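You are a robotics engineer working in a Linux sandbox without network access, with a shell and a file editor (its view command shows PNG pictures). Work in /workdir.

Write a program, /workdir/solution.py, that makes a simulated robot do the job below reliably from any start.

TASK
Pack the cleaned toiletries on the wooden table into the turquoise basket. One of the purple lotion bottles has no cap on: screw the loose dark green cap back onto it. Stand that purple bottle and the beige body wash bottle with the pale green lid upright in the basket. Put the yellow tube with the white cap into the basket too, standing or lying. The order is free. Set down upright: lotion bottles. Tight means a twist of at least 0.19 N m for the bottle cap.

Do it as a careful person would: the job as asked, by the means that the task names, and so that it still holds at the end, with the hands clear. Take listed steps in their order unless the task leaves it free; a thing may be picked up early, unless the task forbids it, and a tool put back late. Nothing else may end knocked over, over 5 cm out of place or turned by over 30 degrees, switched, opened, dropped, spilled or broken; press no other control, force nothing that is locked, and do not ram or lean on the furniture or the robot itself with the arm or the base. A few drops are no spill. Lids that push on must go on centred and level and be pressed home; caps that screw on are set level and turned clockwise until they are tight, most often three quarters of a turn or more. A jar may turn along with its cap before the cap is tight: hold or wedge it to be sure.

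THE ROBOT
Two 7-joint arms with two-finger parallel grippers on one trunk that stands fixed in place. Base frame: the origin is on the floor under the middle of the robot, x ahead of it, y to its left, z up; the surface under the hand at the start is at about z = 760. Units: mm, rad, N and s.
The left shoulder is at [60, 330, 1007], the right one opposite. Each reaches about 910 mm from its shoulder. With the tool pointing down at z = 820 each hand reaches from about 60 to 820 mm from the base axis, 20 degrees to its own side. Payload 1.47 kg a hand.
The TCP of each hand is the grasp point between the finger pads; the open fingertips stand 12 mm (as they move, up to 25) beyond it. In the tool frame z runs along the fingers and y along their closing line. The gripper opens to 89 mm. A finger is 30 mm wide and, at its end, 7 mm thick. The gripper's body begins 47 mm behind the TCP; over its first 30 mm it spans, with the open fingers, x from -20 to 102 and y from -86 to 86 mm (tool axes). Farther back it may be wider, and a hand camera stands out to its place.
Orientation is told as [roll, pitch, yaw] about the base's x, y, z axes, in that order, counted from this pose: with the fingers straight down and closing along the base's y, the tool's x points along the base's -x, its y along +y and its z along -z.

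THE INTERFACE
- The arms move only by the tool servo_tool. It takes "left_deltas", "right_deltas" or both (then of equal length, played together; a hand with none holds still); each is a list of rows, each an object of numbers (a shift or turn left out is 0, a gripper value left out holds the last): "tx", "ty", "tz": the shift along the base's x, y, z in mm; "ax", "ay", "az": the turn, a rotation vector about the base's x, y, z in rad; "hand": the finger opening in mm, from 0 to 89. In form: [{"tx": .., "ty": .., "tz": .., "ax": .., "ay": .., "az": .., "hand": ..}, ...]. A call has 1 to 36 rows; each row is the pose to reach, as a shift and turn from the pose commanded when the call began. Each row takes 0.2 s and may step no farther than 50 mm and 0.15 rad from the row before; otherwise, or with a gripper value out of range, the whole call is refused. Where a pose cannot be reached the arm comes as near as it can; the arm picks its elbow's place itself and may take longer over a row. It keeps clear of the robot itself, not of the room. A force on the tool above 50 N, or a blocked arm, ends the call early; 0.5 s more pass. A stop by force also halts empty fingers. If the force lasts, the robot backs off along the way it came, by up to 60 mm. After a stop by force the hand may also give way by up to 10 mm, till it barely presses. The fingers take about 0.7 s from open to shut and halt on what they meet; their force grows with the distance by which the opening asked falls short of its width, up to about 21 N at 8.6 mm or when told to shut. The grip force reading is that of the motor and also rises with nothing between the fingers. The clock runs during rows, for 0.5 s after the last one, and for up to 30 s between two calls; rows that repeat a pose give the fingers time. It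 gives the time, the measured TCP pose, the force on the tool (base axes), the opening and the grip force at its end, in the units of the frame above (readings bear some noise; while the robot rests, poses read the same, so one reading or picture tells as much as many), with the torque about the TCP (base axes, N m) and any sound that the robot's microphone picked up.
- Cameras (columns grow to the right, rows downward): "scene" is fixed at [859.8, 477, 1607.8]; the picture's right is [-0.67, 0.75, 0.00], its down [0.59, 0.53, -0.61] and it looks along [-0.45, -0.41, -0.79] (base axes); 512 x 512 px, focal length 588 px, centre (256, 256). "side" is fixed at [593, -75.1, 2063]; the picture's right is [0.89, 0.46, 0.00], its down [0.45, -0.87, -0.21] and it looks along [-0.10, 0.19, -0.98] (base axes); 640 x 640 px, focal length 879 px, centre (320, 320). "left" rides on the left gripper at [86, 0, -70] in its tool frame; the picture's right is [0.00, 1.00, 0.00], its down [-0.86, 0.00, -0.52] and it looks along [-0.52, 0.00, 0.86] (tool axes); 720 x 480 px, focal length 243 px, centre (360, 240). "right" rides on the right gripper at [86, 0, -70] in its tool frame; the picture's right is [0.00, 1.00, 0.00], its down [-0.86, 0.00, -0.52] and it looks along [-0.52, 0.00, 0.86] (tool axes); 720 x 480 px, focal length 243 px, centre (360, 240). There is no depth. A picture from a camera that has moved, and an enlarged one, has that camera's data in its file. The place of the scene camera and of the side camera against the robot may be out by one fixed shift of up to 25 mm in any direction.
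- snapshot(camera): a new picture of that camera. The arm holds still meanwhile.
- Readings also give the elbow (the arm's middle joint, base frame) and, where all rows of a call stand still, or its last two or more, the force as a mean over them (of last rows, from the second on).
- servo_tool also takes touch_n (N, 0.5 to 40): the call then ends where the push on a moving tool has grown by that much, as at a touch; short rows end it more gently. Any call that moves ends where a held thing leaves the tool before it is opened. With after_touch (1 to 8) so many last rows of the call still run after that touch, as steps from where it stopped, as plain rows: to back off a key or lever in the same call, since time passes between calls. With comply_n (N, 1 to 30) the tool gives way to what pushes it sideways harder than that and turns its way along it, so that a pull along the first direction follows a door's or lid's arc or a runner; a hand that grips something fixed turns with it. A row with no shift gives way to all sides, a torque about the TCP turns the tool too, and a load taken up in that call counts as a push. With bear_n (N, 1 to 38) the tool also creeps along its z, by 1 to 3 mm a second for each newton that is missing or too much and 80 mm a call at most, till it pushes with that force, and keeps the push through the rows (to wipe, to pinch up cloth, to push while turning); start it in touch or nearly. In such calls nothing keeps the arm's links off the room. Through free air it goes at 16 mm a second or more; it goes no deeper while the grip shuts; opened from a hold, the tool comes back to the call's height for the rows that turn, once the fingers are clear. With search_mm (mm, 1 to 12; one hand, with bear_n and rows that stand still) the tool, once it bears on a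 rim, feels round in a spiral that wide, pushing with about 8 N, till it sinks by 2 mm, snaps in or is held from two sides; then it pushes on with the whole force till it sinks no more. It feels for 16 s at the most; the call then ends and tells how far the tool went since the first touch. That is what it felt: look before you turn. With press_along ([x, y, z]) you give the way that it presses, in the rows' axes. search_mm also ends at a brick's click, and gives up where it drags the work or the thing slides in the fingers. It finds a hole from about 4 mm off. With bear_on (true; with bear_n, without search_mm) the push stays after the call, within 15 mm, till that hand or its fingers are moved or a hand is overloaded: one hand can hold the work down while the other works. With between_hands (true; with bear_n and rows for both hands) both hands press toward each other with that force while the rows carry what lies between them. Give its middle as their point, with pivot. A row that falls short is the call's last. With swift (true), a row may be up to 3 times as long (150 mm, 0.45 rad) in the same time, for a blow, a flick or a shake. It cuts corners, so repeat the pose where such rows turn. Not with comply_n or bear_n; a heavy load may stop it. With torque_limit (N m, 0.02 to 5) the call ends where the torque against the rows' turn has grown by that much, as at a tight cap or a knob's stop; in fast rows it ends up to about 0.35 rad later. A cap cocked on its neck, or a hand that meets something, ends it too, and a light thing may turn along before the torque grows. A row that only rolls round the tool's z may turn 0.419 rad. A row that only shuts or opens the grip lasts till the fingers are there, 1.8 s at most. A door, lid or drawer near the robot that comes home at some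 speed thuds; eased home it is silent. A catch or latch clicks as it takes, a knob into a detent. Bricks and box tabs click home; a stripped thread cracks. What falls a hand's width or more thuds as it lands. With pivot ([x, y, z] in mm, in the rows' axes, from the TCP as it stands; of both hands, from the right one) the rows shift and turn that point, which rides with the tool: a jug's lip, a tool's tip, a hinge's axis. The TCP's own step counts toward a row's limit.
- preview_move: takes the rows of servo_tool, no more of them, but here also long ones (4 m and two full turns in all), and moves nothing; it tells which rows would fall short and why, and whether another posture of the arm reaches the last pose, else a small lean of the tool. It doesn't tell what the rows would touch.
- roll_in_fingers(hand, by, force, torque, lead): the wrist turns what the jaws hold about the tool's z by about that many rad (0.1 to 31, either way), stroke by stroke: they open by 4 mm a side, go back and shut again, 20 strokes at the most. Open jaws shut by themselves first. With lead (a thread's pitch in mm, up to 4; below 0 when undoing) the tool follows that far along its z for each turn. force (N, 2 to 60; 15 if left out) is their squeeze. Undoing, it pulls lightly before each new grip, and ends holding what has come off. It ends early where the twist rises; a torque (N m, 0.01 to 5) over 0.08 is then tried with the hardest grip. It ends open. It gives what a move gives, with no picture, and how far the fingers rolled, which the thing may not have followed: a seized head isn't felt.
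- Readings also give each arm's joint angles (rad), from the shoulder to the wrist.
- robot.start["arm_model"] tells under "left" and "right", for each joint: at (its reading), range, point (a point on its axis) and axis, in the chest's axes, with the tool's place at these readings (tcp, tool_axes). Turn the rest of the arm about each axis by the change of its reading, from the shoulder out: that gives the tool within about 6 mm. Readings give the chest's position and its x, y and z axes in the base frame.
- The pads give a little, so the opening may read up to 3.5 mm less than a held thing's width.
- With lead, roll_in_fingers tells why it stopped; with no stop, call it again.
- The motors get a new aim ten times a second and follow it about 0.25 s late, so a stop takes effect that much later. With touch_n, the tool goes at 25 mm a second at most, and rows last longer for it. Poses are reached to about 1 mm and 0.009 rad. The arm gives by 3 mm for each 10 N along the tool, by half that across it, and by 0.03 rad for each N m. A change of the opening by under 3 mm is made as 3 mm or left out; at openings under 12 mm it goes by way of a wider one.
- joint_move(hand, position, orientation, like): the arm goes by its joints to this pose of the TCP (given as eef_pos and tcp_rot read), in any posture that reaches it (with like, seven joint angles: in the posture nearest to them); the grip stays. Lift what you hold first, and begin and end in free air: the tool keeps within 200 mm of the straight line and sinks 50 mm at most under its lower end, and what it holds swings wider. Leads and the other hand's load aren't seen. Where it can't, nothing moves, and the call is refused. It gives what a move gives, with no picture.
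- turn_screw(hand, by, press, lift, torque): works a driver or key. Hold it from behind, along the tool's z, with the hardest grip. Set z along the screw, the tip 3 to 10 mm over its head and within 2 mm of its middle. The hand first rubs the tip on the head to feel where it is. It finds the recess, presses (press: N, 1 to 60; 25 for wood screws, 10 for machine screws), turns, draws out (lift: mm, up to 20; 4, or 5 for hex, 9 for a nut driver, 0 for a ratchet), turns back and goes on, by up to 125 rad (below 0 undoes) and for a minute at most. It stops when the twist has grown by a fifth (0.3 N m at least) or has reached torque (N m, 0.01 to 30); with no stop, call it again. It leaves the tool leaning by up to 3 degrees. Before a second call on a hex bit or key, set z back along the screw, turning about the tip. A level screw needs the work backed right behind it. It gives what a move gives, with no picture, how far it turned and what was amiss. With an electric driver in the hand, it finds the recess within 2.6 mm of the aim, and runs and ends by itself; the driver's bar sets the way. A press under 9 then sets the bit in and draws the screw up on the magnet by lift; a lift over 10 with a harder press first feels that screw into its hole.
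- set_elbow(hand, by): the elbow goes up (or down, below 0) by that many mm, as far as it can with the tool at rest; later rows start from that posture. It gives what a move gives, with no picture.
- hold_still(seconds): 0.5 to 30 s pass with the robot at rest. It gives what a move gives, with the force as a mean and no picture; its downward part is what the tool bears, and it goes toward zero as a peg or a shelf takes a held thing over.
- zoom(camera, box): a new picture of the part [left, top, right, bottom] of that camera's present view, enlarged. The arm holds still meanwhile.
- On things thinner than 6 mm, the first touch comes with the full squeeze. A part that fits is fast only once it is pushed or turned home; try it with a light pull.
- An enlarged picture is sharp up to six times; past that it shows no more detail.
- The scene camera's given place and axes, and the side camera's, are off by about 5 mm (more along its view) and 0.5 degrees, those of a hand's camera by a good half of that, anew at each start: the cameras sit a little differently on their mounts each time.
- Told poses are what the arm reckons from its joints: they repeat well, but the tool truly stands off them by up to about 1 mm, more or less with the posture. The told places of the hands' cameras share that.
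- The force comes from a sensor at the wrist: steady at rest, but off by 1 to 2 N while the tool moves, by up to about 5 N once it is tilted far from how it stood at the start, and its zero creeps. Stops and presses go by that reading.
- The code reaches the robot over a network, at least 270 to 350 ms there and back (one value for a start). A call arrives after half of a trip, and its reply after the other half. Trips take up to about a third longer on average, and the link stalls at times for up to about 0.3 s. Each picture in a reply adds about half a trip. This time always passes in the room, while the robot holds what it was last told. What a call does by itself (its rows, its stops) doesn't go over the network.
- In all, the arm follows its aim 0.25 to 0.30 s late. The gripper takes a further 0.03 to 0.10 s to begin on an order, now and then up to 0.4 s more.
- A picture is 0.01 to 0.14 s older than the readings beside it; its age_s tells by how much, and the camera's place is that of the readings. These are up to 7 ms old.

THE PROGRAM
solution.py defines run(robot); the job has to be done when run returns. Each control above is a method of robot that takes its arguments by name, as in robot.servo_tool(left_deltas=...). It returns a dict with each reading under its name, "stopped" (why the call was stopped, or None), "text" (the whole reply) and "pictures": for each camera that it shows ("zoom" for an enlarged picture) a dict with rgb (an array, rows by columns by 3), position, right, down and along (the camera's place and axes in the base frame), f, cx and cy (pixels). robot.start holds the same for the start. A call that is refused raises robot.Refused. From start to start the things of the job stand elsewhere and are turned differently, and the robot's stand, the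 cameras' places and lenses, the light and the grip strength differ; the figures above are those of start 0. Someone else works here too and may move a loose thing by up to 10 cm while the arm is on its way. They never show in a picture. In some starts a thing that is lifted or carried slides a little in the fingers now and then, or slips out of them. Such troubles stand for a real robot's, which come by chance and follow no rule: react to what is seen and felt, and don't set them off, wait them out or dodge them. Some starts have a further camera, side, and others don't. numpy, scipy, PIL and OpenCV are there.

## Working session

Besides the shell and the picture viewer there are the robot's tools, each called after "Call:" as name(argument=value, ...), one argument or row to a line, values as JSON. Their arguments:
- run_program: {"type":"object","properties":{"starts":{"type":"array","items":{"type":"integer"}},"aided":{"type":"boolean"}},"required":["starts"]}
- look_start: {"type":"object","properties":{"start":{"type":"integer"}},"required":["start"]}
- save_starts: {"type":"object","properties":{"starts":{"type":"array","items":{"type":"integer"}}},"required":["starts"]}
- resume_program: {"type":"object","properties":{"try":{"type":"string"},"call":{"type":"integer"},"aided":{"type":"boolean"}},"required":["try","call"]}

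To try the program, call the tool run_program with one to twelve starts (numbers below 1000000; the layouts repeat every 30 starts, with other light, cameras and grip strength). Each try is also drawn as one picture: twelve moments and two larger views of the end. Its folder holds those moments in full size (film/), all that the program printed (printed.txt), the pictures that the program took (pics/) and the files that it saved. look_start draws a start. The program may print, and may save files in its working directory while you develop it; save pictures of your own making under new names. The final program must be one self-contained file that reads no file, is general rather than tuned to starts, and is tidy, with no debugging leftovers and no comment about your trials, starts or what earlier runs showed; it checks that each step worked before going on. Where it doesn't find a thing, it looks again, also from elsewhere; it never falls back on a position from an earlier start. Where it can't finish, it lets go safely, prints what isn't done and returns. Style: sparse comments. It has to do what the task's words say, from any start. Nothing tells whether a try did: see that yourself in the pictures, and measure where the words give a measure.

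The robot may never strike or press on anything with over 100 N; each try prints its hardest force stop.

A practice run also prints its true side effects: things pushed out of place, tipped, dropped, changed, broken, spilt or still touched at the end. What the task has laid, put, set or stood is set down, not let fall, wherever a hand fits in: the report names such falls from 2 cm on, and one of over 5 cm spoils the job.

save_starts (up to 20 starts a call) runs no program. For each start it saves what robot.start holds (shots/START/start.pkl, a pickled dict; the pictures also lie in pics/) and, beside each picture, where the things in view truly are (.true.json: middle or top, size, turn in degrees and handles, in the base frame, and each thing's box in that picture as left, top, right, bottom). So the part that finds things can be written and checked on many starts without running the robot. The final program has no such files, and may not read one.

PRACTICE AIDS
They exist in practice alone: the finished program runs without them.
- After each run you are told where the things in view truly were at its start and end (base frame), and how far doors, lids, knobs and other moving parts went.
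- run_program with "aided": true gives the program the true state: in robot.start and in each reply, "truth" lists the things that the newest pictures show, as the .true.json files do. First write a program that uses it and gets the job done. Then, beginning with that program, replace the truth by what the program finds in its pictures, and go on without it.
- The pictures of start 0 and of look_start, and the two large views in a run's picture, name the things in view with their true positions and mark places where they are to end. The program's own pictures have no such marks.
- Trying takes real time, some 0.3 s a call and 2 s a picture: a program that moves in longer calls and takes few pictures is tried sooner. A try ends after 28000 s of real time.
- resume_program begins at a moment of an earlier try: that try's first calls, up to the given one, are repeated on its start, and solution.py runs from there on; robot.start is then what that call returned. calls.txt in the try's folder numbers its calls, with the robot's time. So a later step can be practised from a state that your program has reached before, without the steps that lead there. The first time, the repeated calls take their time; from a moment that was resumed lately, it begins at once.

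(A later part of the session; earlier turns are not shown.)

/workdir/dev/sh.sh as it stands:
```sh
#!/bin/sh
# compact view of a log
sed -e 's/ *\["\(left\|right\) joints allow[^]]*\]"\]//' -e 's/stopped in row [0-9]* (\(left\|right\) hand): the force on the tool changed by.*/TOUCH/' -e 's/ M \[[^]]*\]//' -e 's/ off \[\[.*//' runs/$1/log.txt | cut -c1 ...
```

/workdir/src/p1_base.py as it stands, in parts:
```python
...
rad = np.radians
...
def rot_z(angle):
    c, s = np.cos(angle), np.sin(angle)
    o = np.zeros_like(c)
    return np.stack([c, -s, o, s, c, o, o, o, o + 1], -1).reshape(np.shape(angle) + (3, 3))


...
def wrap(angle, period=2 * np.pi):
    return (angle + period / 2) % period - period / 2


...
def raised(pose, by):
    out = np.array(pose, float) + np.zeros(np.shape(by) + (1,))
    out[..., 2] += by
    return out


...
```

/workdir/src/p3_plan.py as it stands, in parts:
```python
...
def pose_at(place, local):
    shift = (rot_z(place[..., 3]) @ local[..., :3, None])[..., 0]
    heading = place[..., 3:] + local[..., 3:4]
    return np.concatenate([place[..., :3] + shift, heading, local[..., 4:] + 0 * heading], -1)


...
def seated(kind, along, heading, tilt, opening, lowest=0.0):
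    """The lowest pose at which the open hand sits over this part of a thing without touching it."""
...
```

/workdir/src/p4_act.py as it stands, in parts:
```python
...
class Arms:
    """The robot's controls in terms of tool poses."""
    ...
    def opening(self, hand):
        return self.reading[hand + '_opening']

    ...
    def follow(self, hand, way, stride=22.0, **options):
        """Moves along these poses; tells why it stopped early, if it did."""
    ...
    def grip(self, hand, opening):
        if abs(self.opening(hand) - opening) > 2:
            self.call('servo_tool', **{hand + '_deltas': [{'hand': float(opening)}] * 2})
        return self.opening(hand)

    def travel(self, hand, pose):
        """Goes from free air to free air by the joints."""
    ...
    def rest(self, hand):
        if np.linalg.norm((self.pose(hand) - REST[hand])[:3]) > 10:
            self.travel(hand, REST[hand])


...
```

View /workdir/view/a.png

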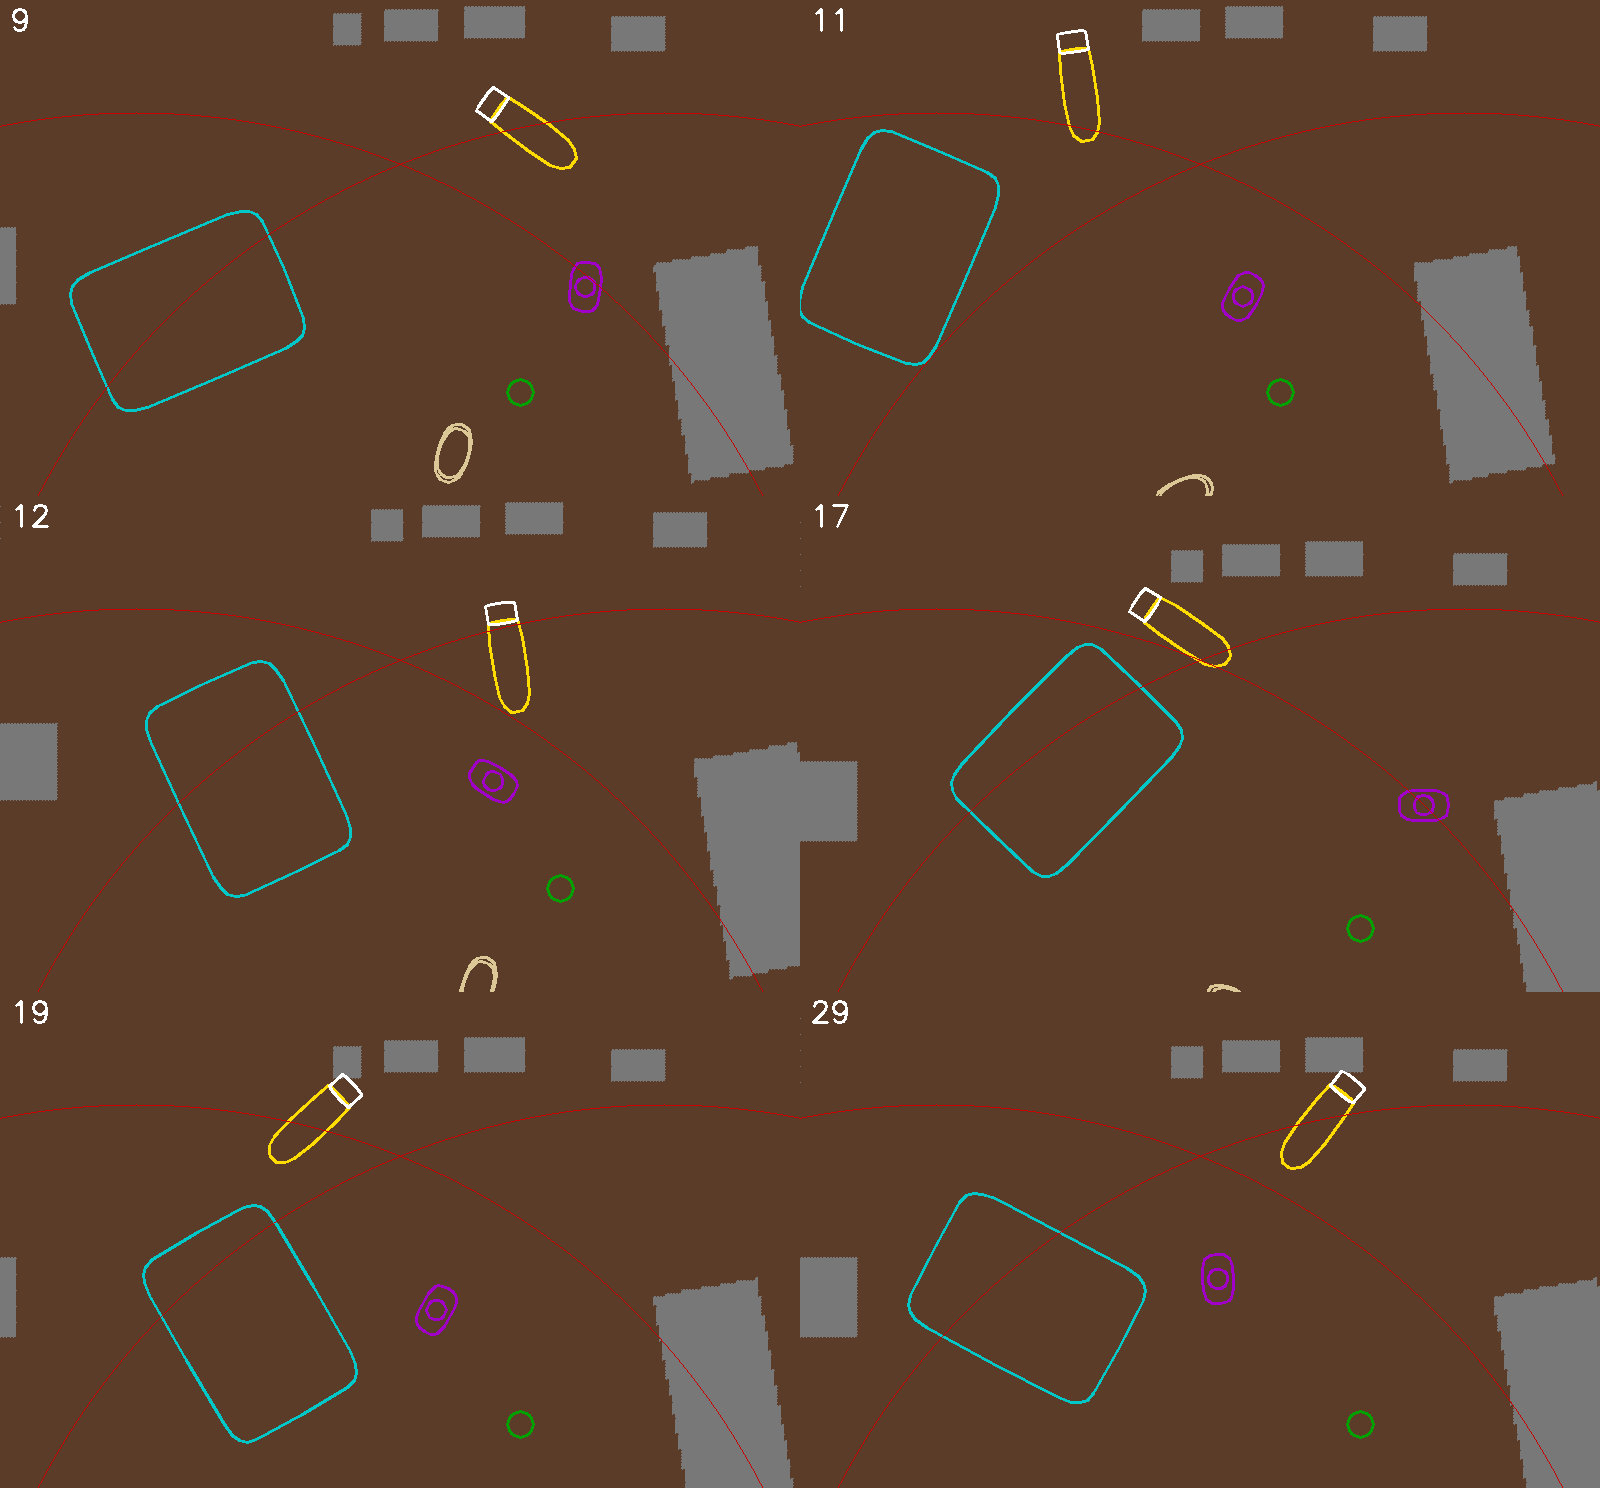

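```bash
cd /workdir && dev/sh.sh 012_start14 150 | grep -v " joint \|observe" | sed -n 4,200p | head -120
```

```text
      T basket 686 276 800 -56 0
      T cap 478 -152 775 -97 0
  > survey basket(686 276 124) e(0.0 0.0 0) open(736 -222 159) e(-0.5 -0.1 -0) wash(543 -205 -8) e(-0.0 0.8 -4) tube(568 -156 -171) e(-1.4 1.8 1) cap(
  > transfer tube r drag c6/13 x-46 z30 h180 t-12 o58 ->(600,-90,167) lift5 [0.2s]
15 45s servo r  (330.4 -400.4 1130.0 35 55) o58.0 F [-0.2, 0.3, -0.1]  
18 51s servo r  (613.6 -153.0 848.0 8 -12) o58.0 F [-0.1, 0.2, 0.1]  
20 55s servo r {'touch_n': 4} (615.6 -152.7 790.6 7 -12) o58.0 F [0.0, 0.1, -0.2]  
22 57s servo r  (616.5 -152.6 792.2 7 -12) o38.9 F [0.7, -0.1, 2.2]  
      T tube 569 -158 774 -84 85
23 58s servo r  (615.8 -152.5 793.8 7 -12) o38.9 F [-0.1, 0.1, -0.9]  
      T tube 569 -158 776 -84 85
25 60s servo r  (633.7 -116.8 795.2 -6 -12) o0.0 F [0.0, 0.3, 0.0] stopped in row 4 (right hand): the held thing left the tool; the commanded pose is 
      T tube 569 -137 774 -95 85
   SLIDE tube [-14.   26.8   6.8   0. ]
!!! TROUBLE the tube slipped out of the fingers
26 62s servo r  (633.6 -116.6 795.5 -6 -12) o24.0 F [0.2, 0.6, 0.6]  
      T tube 568 -137 774 -99 85
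27 65s servo r  (602.9 -127.9 1051.0 -6 -12) o24.0 F [0.1, 0.1, -0.4]  
29 70s servo r  (330.4 -400.0 1129.7 35 55) o88.8 F [0.1, 0.2, -0.1]  
  > survey basket(685 276 123) e(-0.6 0.0 -1) open(735 -222 161) e(-1.3 -0.4 2) wash(543 -206 174) e(-0.3 -0.2 -2) tube(567 -135 171) e(-1.0 1.6 0) ca
  > transfer tube none (6 picks 922 places) [0.1s]
  > transfer tube r drag c7/13 x-46 z30 h180 t-12 o58 ->(600,-90,171) lift5 [0.4s]
42 107s servo r  (330.3 -400.3 1129.6 35 55) o57.6 F [0.0, 0.6, -0.2]  
45 114s servo r  (612.4 -146.5 848.8 -10 -12) o57.6 F [0.0, 0.3, -0.1]  
47 117s servo r {'touch_n': 4} (615.3 -146.0 791.1 -9 -12) o57.6 F [-0.1, 0.1, -0.1]  
49 119s servo r  (615.4 -145.9 791.9 -9 -12) o38.9 F [1.5, 0.2, 1.9]  
50 120s servo r  (615.0 -145.8 793.0 -9 -12) o38.9 F [-0.1, 0.1, -0.8]  
52 123s servo r  (645.3 -97.0 795.6 -9 -12) o38.4 F [-0.1, 0.1, -1.1]  
      T tube 597 -88 778 -97 85
55 125s servo r {'touch_n': 4} (645.6 -97.1 796.0 -9 -12) o38.4 F [-0.1, 0.0, -0.9]  
56 126s servo r {'touch_n': 2.5} (649.1 -95.9 802.1 -9 -12) o23.6 F [1.1, 0.4, 10.2] TOUCH 
      T tube 598 -83 780 -89 81
   SLIDE tube [-3.8 -3.6  4.8 -4. ]
57 128s servo r  (649.1 -95.7 801.7 -9 -12) o35.2 F [-0.1, 0.2, -0.3]  
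      T tube 596 -98 774 -90 85
   SLIDE tube [-2.4 11.8 10.1  0. ]
58 133s servo r  (599.7 -115.4 1040.8 -9 -12) o35.2 F [0.0, 0.1, -0.4]  
  > transfer tube l c1/7 x-2 z28 h180 t0 o66 ->(685,276,153) lift128 [0.2s]
61 140s servo l  (330.0 399.5 1129.9 -35 55) o66.0 F [-0.8, 0.0, 0.5]  
64 147s servo l  (598.0 -97.7 858.6 1 -0) o66.0 F [0.2, 0.1, 0.7]  
66 151s servo l {'touch_n': 4} (599.8 -96.9 787.2 1 0) o66.0 F [-0.1, 0.3, 0.2]  
68 153s servo l  (599.9 -96.9 787.6 1 0) o41.5 F [-0.5, 0.5, 0.1]  
69 154s servo l  (599.7 -96.8 818.1 1 0) o41.5 F [0.1, 0.2, -1.0]  
      T tube 596 -97 804 -89 85
71 157s servo l  (615.1 -26.3 819.8 -5 0) o0.0 F [0.0, 0.1, -0.2] stopped in row 5 (left hand): the held thing left the tool; the commanded pose is no
      T tube 602 -45 774 -98 85
   SLIDE tube [-7.6 19.7 31.7  0. ]
!!! TROUBLE the tube slipped out of the fingers
72 158s servo l  (615.1 -26.3 819.6 -5 0) o24.0 F [0.0, 0.2, -0.2]  
73 161s servo l  (594.7 -13.5 1049.3 -5 0) o24.0 F [0.0, -0.1, -0.5]  
75 166s servo l  (330.1 400.0 1129.6 -35 55) o88.8 F [-0.6, 0.0, 0.4]  
76 168s servo r  (330.3 -400.0 1129.8 35 55) o88.8 F [0.0, 0.4, -0.1]  
  > survey basket(686 276 123) e(0.0 0.0 -1) open(735 -222 158) e(-1.0 -0.4 -1) wash(543 -207 4) e(0.1 -0.8 8) tube(601 -44 171) e(-1.0 1.0 -1) cap(47
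  > transfer wash l c1/2 x-2 z111 h0 t15 o65 ->(696,218,-72) lift148 [0.1s]
89 201s servo l  (330.0 400.2 1130.2 -35 55) o64.8 F [-0.8, -0.3, 0.2]  
92 207s servo l  (539.1 -201.7 965.8 -6 15) o64.8 F [-0.3, 0.2, -0.5]  
94 212s servo l {'touch_n': 4} (541.5 -206.3 870.5 -7 15) o64.8 F [-0.5, 0.1, 0.0]  
96 215s servo l  (541.5 -206.4 871.0 -7 15) o37.9 F [-0.3, 0.2, 0.0]  
97 217s servo l  (541.9 -205.9 910.9 -7 15) o37.9 F [-0.5, 0.1, -1.8]  
      T wash 543 -206 862 -4 0
99 219s servo l  (562.5 -145.2 912.0 -8 15) o37.9 F [0.0, 0.1, -1.4]  
      T wash 564 -145 863 -5 0
101 222s servo l  (585.3 -83.0 973.7 -19 15) o37.9 F [-0.5, -0.2, -1.1]  
      T wash 587 -84 925 -16 0
103 224s servo l  (608.8 -20.9 975.0 -31 15) o37.9 F [-0.6, -0.3, -1.7]  
      T wash 610 -22 926 -27 0
105 226s servo l  (631.2 41.3 974.9 -41 15) o37.9 F [-0.6, -0.3, -1.7]  
      T wash 633 40 926 -38 0
107 228s servo l  (653.1 103.3 1018.2 -52 15) o37.9 F [-0.4, -0.8, -1.2]  
      T wash 655 102 969 -49 0
109 230s servo l  (675.3 165.2 1018.0 -62 15) o37.9 F [-0.6, -0.1, -1.7]  
      T wash 676 163 969 -59 0
111 233s servo l  (695.7 220.8 963.0 -71 15) o37.9 F [-0.4, -0.1, -1.5]  
      T wash 696 219 914 -68 0
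114 237s servo l {'touch_n': 4} (694.9 219.1 915.1 -72 15) o37.9 F [-0.4, 0.0, -1.5]  
      T wash 695 217 866 -69 0
115 242s servo l {'touch_n': 2.5} (695.0 219.8 874.0 -72 15) o37.9 F [-0.1, 0.0, -0.1] TOUCH 
      T wash 696 218 825 -69 1
116 244s servo l  (695.1 219.8 874.0 -72 15) o49.6 F [-0.2, -0.1, 0.0]  
117 248s servo l  (694.4 219.0 1049.7 -71 15) o49.6 F [-0.1, 0.1, -0.6]  
  > transfer bottle r c2/17 x6 z111 h180 t45 o65 ->(570,30,-180) lift102 [0.0s]
120 253s servo r  (330.3 -400.0 1130.1 35 55) o64.8 F [0.1, 0.4, -0.3]  
123 260s servo r  (730.3 -221.0 977.7 -21 45) o64.8 F [0.1, 0.7, -0.4]  
125 265s servo r {'touch_n': 4} (731.8 -221.3 871.5 -22 45) o64.8 F [0.1, 0.3, -0.3]  
127 268s servo r  (732.5 -220.3 871.4 -22 45) o36.8 F [0.0, 0.0, -0.1]  
128 270s servo r  (732.0 -221.1 910.7 -22 45) o36.8 F [0.1, 0.3, -1.3]  
      T bottle 736 -222 879 159 0
130 272s servo r  (678.7 -142.4 911.0 -16 45) o36.8 F [0.0, 0.3, -1.5]  
      T bottle 683 -143 880 165 1
132 275s servo r  (628.5 -66.9 973.4 -9 45) o36.8 F [0.4, 0.1, -1.3]  
      T bottle 633 -67 942 172 0
134 278s servo r  (576.9 11.3 972.3 -2 45) o36.8 F [0.3, -0.2, -1.4]  
      T bottle 582 12 941 179 1
136 280s servo r  (564.4 29.2 973.4 0 45) o36.8 F [0.1, 0.4, -1.4]  
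      T bottle 569 30 942 -179 0
139 284s servo r {'touch_n': 4} (564.2 30.5 910.2 1 45) o36.8 F [0.2, 0.3, -1.3]  
      T bottle 569 31 879 -178 1
140 289s servo r {'touch_n': 2.5} (565.2 30.5 871.3 1 45) o36.8 F [0.2, 0.4, -0.2] TOUCH 
      T bottle 569 32 840 -178 0
141 291s servo r  (563.9 30.5 871.4 0 45) o48.4 F [0.1, 0.3, -0.4]  
142 294s servo r  (564.6 30.0 1050.6 1 45) o48.4 F [0.3, 0.2, -0.4]  
145 301s servo l  (330.0 399.7 1129.9 -35 55) o67.6 F [-0.6, -0.1, 0.2]  
148 307s servo l  (563.3 30.7 979.1 179 -70) o67.6 F [-0.5, -0.5, 0.4]  
150 313s servo l {'touch_n': 4} (561.9 30.6 861.8 179 -70) o67.6 F [-0.5, -0.2, 0.5]  
152 315s servo l  (561.8 30.7 862.1 179 -70) o36.8 F [-0.7, -0.1, 0.6]  
  > transfer cap r c0/0 x0 z32 h30 t0 o58 ->(571,31,0) lift222 [0.1s]
153 316s servo r  (329.9 -399.8 1129.6 35 55) o58.3 F [0.3, 0.2, -0.5]  
156 324s servo r  (477.8 -152.4 850.5 30 0) o58.3 F [0.2, 0.2, -0.4]  
158 327s servo r {'touch_n': 4} (479.4 -152.0 791.5 30 -0) o58.3 F [0.1, 0.2, -0.4]  
160 329s servo r  (479.2 -152.0 791.6 30 -0) o31.6 F [0.1, 0.1, -0.3]  
161 331s servo r  (478.9 -152.0 820.4 30 0) o31.6 F [0.2, 0.2, -0.6]  
      T cap 477 -152 804 -98 1
163 334s servo r  (515.5 -74.9 942.5 31 -0) o31.6 F [0.1, 0.2, -0.5]  
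      T cap 514 -75 926 -97 0
165 337s servo r  (556.2 2.5 987.1 30 0) o31.6 F [0.2, 0.0, -0.5]  
      T cap 554 3 971 -98 0
167 338s servo r  (569.4 29.7 1013.4 30 -0) o31.6 F [0.4, 0.3, -0.7]  
      T cap 568 30 997 -98 0
169 341s servo r {'touch_n': 4} (571.0 30.9 975.4 30 0) o31.6 F [0.1, 0.2, -0.5]  
      T cap 569 31 959 -98 0
```

```bash
cd /workdir && dev/sh.sh 012_start15 150 | grep -v " joint \|observe" | sed -n 6,200p | head -75
```

```text
  > survey basket(708 185 136) e(0.4 -0.6 -1) open(642 -162 80) e(-0.2 1.5 -4) wash(503 115 111) e(1.0 -0.4 -3) tube(748 -66 89) e(-0.6 0.6 -2) cap(54
  > transfer tube none (14 picks 920 places) [0.0s]
  > transfer tube r c3/9 x8 z30 h0 t48 o66 ->(660,-30,-1) lift152 [0.3s]
15 45s servo r  (330.4 -399.6 1129.8 35 55) o65.9 F [0.2, 0.0, 0.2]  
18 52s servo r  (750.5 -57.2 849.8 90 48) o65.9 F [-0.1, 0.0, 0.7]  
20 56s servo r {'touch_n': 4} (749.3 -56.5 789.1 89 48) o65.9 F [0.2, -0.1, 0.2]  
22 58s servo r  (749.3 -56.6 789.4 89 48) o42.1 F [0.3, 0.1, 0.1]  
23 60s servo r  (749.6 -55.9 871.2 89 48) o42.1 F [-0.2, 0.2, -0.9]  
      T tube 749 -66 856 -180 85
25 64s servo r  (718.3 -48.9 943.1 55 48) o42.1 F [0.0, -0.1, -0.6]  
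      T tube 713 -58 928 146 84
27 66s servo r  (687.7 -37.1 900.8 20 48) o42.1 F [0.0, -0.2, -0.8]  
      T tube 678 -41 885 111 84
29 69s servo r  (667.6 -28.9 819.5 -1 48) o42.1 F [0.1, -0.1, -0.9]  
      T tube 658 -30 804 90 85
32 72s servo r {'touch_n': 4} (667.7 -30.0 810.3 -1 48) o42.1 F [0.2, 0.1, -0.6]  
      T tube 658 -31 795 90 84
33 75s servo r {'touch_n': 2.5} (668.6 -30.4 789.1 -1 48) o42.1 F [-0.3, 0.1, 0.1] TOUCH 
      T tube 659 -31 774 90 85
34 77s servo r  (668.6 -30.3 789.1 -1 48) o54.0 F [-0.2, 0.0, 0.3]  
35 82s servo r  (667.5 -31.0 1050.3 -1 48) o54.0 F [-0.2, 0.0, -0.1]  
  > transfer tube l c0/5 x12 z30 h0 t12 o66 ->(708,185,-14) lift127 [0.1s]
38 89s servo l  (330.1 400.1 1130.0 -35 55) o65.9 F [-0.8, 0.4, 0.3]  
41 96s servo l  (671.7 -31.4 848.8 -2 12) o65.9 F [0.2, 0.6, -0.1]  
43 99s servo l {'touch_n': 4} (671.0 -30.2 789.9 -3 12) o65.9 F [0.0, 0.3, 0.3]  
45 102s servo l  (671.0 -30.2 790.4 -3 12) o42.1 F [0.3, 0.4, 0.1]  
46 103s servo l  (671.4 -30.9 819.6 -3 12) o42.1 F [0.0, 0.3, -0.6]  
      T tube 659 -31 803 89 85
48 106s servo l  (681.7 7.1 911.5 -4 12) o0.0 F [-0.1, 0.2, 0.5] stopped in row 7 (left hand): the held thing left the tool; the commanded pose is now
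      T tube 709 65 780 67 90
      T basket 709 189 800 -42 0
   SLIDE tube [ 11.4 -60.2 119.8   5. ]
!!! TROUBLE the tube slipped out of the fingers
49 108s servo l  (681.6 7.0 911.3 -4 12) o24.1 F [-0.1, 0.2, 0.1]  
50 110s servo l  (671.1 12.1 1052.0 -4 12) o24.1 F [0.0, 0.4, -0.2]  
52 114s servo l  (330.3 399.7 1130.2 -35 55) o88.6 F [-0.6, 0.5, 0.5]  
53 116s servo r  (330.2 -400.1 1129.6 35 55) o88.9 F [0.0, 0.0, 0.4]  
  > survey basket(709 188 -43) e(-0.4 -1.0 -1) open(642 -163 84) e(-0.2 -0.2 -0) wash(504 115 112) e(1.6 -0.2 -2) cap(540 -149 0) e(0.0 1.0 -0)
  > transfer wash l c0/0 x0 z107 h180 t0 o65 ->(706,158,122) lift148 [0.2s]
90 233s servo l  (330.3 400.5 1130.2 -35 55) o64.8 F [-0.3, 0.9, 0.6]  
93 240s servo l  (503.5 113.0 961.8 -64 -0) o64.4 F [0.5, 0.4, 0.0]  
95 245s servo l {'touch_n': 4} (502.1 113.7 867.1 -64 -0) o64.8 F [0.2, 0.1, 0.1]  
97 247s servo l  (502.5 113.8 867.3 -64 -0) o38.5 F [0.2, 0.1, 0.3]  
98 249s servo l  (502.7 113.7 908.2 -64 0) o33.5 F [0.5, 0.7, 1.8]  
!!! TROUBLE the wash slid in the fingers
  > transfer wash l c0/0 x0 z107 h180 t0 o65 ->(510,120,116) lift40 [0.0s]
100 251s servo l  (502.1 113.9 943.7 -64 0) o0.0 F [0.1, 0.2, 0.1] stopped in row 5 (left hand): the held thing left the tool; the commanded pose is n
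      T wash 507 115 821 112 0
   SLIDE wash [ 1.3 -4.5 36.5 -1. ]
!!! TROUBLE the wash slipped out of the fingers
101 253s servo l  (502.1 113.9 943.6 -64 -0) o24.1 F [0.3, 0.6, -0.1]  
102 254s servo l  (502.0 113.8 1049.2 -64 -0) o24.1 F [0.1, 0.1, 0.1]  
104 258s servo l  (330.3 400.1 1130.0 -35 55) o88.9 F [-0.5, 0.8, 0.4]  
  > survey basket(709 188 -43) e(-0.4 -1.0 -1) open(642 -163 84) e(-0.2 -0.2 -0) wash(509 114 111) e(1.8 -0.5 -1) cap(540 -149 0) e(0.0 1.0 -0)
  > transfer wash l c0/0 x0 z107 h180 t0 o65 ->(705,158,122) lift148 [0.3s]
141 371s servo l  (330.0 399.6 1130.0 -35 55) o64.8 F [-0.7, 0.8, 0.7]  
144 376s servo l  (507.7 115.9 961.2 -68 0) o64.8 F [-0.3, 0.8, -0.2]  
146 381s servo l {'touch_n': 4} (507.4 114.1 867.3 -68 -0) o64.8 F [0.1, 0.6, 0.3]  
148 383s servo l  (507.4 114.2 867.6 -68 -0) o38.5 F [0.3, 0.5, 0.2]  
149 385s servo l  (507.2 114.3 907.1 -68 -0) o38.5 F [0.7, 0.6, -1.0]  
      T wash 507 114 861 112 1
151 388s servo l  (600.9 135.3 1012.4 -63 0) o38.5 F [0.5, 0.4, -0.9]  
      T wash 601 135 966 117 1
153 391s servo l  (694.5 155.9 1015.2 -58 0) o38.5 F [0.2, 0.4, -1.7]  
      T wash 694 156 969 121 1
155 393s servo l  (705.2 158.0 1000.3 -58 0) o38.5 F [0.5, 0.0, -1.4]  
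      T wash 705 158 954 122 1
158 399s servo l {'touch_n': 4} (705.4 157.9 910.7 -58 0) o38.5 F [0.2, 0.9, -1.4]  
      T wash 705 158 865 122 0
159 404s servo l {'touch_n': 2.5} (705.8 157.5 870.8 -58 0) o38.5 F [0.2, 0.4, 0.0] TOUCH 
      T wash 706 158 825 122 0
160 406s servo l  (705.2 158.0 870.8 -58 0) o50.8 F [0.4, 0.4, 0.0]  
161 410s servo l  (674.2 166.6 1047.1 -58 0) o50.8 F [0.1, 0.1, -0.6]  
  > transfer bottle l c2/14 x6 z111 h180 t45 o65 ->(570,0,129) lift40 [0.0s]
163 412s servo l  (674.1 166.6 1047.5 -58 0) o64.8 F [0.4, 0.8, 0.3]  
```

```bash
cd /workdir && cat build.sh && cat > dev/exp1.py <<'E'
def run(robot):
    arms = Arms(robot); T = {}
    _call = arms.call
    def call(c, **a):
        r = _call(c, **a)
        for t in r.get('truth', []):
            if t['name'] == 'sun lotion tube' and 'centre' in t: T['p'] = np.array([*t['centre'][:2], 760, rad(t['yaw'] - 90)]); T['z'] = t['centre'][2], t['tilt']
        return r
    arms.call = call
    h = 'right'; arms.rest('left'); arms.call('snapshot', camera='scene'); home = T['p'].copy()
    def rel(p0): return '(%.0f %.0f %.0f z%.0f t%.0f)' % (*((T['p'] - p0)[:2] @ rot_z(p0[3])[:2, :2]), np.degrees(wrap(T['p'][3] - p0[3])), *T['z'])
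    def F(): return np.round(np.array(arms.reading[h + '_ft_force']) @ rot_z(T['p'][3]), 1)
    first = True
    for along, tilt, skew in [(-30, 55, 0), (-40, 55, 0), (-30, 55, -20), (-20, 55, 20), (-20, 55, -35), (-5, 55, 35)]:
        p0 = T['p'].copy(); opening = min(60 + 45 * abs(rad(skew)), 89)
        pose = pose_at(p0, seated('tube', along, rad(skew), rad(tilt), 60))
        arms.grip(h, opening)
        if first: arms.travel(h, raised(pose, 200)); first = False
        arms.follow(h, raised(pose, 60)); s = arms.follow(h, pose, touch_n=4)
        w = arms.grip(h, 0); print('pinch', along, tilt, skew, bool(s), 'w', w, rel(p0), F(), 'dz %.1f' % (arms.pose(h)[2] - pose[2]))
        if w > 25:
            p1 = T['p'].copy(); a = arms.pose(h); d = np.r_[rot_z(p1[3])[:, 0], 0, 0]
            arms.follow(h, a - 40 * d + [0, 0, 2, 0, 0], 8); print('   pulled', rel(p1), arms.opening(h), F())
            back = np.r_[(home - p1)[:2], 0, 0, 0]
            arms.follow(h, a + back + [0, 0, 2, 0, 0], 8); print('   back', rel(home), arms.opening(h))
        arms.grip(h, 60); arms.follow(h, raised(arms.pose(h), 60))
    arms.grip(h, 0)
    for along, tilt, skew, force, way in [(-35, 55, 0, 4, 180), (-20, 55, 0, 4, 180), (0, 30, 0, 4, 0), (-20, 55, -30, 8, 150), (0, 30, 0, 4, 0), (0, 30, 0, 4, 90), (0, 30, 0, 4, -90)]:
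        p0 = T['p'].copy(); t = rad(tilt); reach = 24.5 * np.sin(t) - 15 * np.cos(t); low = 24.5 * np.cos(t) + 15 * np.sin(t)
        pose = pose_at(p0, np.array([along - reach * np.cos(rad(skew)), -reach * np.sin(rad(skew)), low + 28, rad(skew), t]))
        arms.follow(h, raised(pose, 40)); s = arms.follow(h, raised(pose, -16), 2, touch_n=force)
        a = arms.pose(h); print('press', along, tilt, skew, force, way, bool(s), 'top %.1f' % (a[2] - low - 760), rel(p0), F())
        d = np.r_[rot_z(p0[3] + rad(way))[:, 0], 0, 0]
        s = arms.follow(h, a + 35 * d, 4, bear_n=force, press_along=[0, 0, -1]); print('   pulled', s, rel(p0), F(), 'top %.1f' % (arms.pose(h)[2] - low - 760))
        arms.follow(h, raised(arms.pose(h), 50))
E
cat src/p1_base.py src/p2_vision.py src/p3_plan.py src/p4_act.py dev/exp1.py > solution.py
```

```text
#!/bin/sh
cd /workdir; python - "$@" <<'P'
import glob,sys
s='\n\n'.join(open(f).read() for f in sorted(glob.glob('src/p*.py')))
open('dev/main.py','w').write(s)
if len(sys.argv)>1: open('solution.py','w').write(s+('' if sys.argv[1]=='final' else '\n\n'+open('dev/hook.py').read()))
P
```

Call:
run_program(
  starts=[0],
  aided=true,
)

```text
start 0: the program ran to its end; ended at 162 s after 71 calls; force stops 0; side effects: cream bottle tipped; picture: runs/013_start0/film.png
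truly, at the start (base frame, mm): slim lotion bottle middle [654.0, 1.0, 840.0], turned -61.0 degrees; basket top [606.0, 342.0, 764.0], turned -73.0 degrees; body wash bottle middle [530.0, 90.0, 821.0], turned -55.0 degrees; sun lotion tube middle [652.0, 154.0, 774.0], turned 154.0 degrees; plastic basket middle [606.0, 342.0, 800.0], turned -73.0 degrees; body wash bottle lid middle [530.0, 90.0, 889.0], turned to -0.0 degrees (shut 0.0, open 150.0); bottle cap middle [540.0, -100.0, 775.0], turned -90.0 degrees
truly, at the end (base frame, mm): slim lotion bottle middle [662.0, -22.0, 840.0], turned -52.0 degrees; basket top [596.0, 359.0, 764.0], turned -72.0 degrees; body wash bottle middle [420.0, 69.0, 780.0], turned -87.0 degrees; sun lotion tube middle [676.0, 194.0, 774.0], turned 147.0 degrees; plastic basket middle [596.0, 359.0, 800.0], turned -72.0 degrees; tube cap middle [710.0, 245.0, 780.0], turned 147.0 degrees; face wash tube middle [1003.0, 122.0, 833.0], turned -82.0 degrees; tube cap middle [1003.0, 122.0, 771.0], turned -82.0 degrees; wide lotion bottle middle [1001.0, 38.0, 842.0], turned -87.0 degrees; bottle cap middle [540.0, -100.0, 775.0], turned -90.0 degrees; bottle cap middle [1001.0, 38.0, 924.0], turned -87.0 degrees; body wash bottle lid middle [352.0, 66.0, 779.0], turned to -0.0 degrees (shut 0.0, open 150.0); shampoo bottle middle [1004.0, -66.0, 833.0], turned -88.0 degrees; shampoo bottle lid middle [1004.0, -66.0, 915.0], turned to -0.0 degrees (shut 0.0, open 150.0); sponge middle [700.0, 570.0, 776.0]
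truly, parts that move: body wash bottle lid turns from 0 (shut) to 150 (open) degrees: -0 at the start, -0 to -0 on the way, -0 at the end; shampoo bottle lid turns from 0 (shut) to 150 (open) degrees: -0 at the start, -0 to -0 on the way, -0 at the end; wipes pack flap turns from 0 (shut) to 176 (open) degrees: -0 at the start, -0 to -0 on the way, -0 at the end
pinch -30 55 0 False w 41.2 (0 0 -1 z774 t85) [-0.3 -0.1 -0.1] dz 0.7
   pulled (-41 1 0 z775 t85) 41.2 [-0.1  0.3 -1.2]
   back (0 1 -1 z776 t85) 41.2
pinch -40 55 0 False w 39.2 (1 0 -1 z774 t85) [-0.2 -0.3  0.3] dz -0.7
   pulled (-41 0 0 z776 t84) 39.2 [ 0.3  0.1 -0.5]
   back (0 0 -3 z776 t84) 39.2
pinch -30 55 -20 True w 0.0 (0 0 0 z774 t85) [-0.2 -0.   0.2] dz 33.3
pinch -20 55 20 True w 0.0 (0 0 0 z774 t85) [-0.3  0.1  0. ] dz 49.5
pinch -20 55 -35 True w 0.0 (0 0 0 z774 t85) [0.5 0.4 1.6] dz 62.5
pinch -5 55 35 True w 0.0 (0 0 0 z774 t85) [-0.5  0.4  0.4] dz 60.8
press -35 55 0 4 180 True top 19.5 (0 0 0 z774 t85) [-0.2  0.6  0.7]
   pulled None (-0 4 1 z774 t85) [-0.1  0.1  0.3] top 5.9
press -20 55 0 4 180 True top 23.5 (0 0 0 z774 t85) [-0.5 -0.2  0.7]
   pulled None (-1 -1 0 z774 t85) [-0.3  0.2  0.4] top 13.0
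press 0 30 0 4 0 True top 26.0 (0 0 0 z774 t85) [-0.4  0.3  0.7]
   pulled None (24 0 1 z774 t86) [-3.   0.6  4.5] top 28.0
press -20 55 -30 8 150 True top 57.6 (0 0 0 z774 t85) [-0.2 -0.8  2.5]
   pulled None (0 0 0 z774 t85) [-0.1 -1.5  1.5] top 44.7
press 0 30 0 4 0 True top 26.4 (0 0 0 z774 t85) [-0.   0.4  0.5]
   pulled None (23 0 -3 z774 t86) [-2.6 -0.2  4.4] top 28.2
press 0 30 0 4 90 True top 26.1 (0 0 0 z774 t85) [-0.7  0.4  0.2]
   pulled None (1 -5 -2 z774 t85) [ 0.2 -0.8  3.2] top 22.3
press 0 30 0 4 -90 True top 26.0 (0 0 0 z774 t85) [ 0.6 -0.5  0. ]
   pulled None (1 2 2 z774 t85) [0.3 0.3 0. ] top 21.1
```

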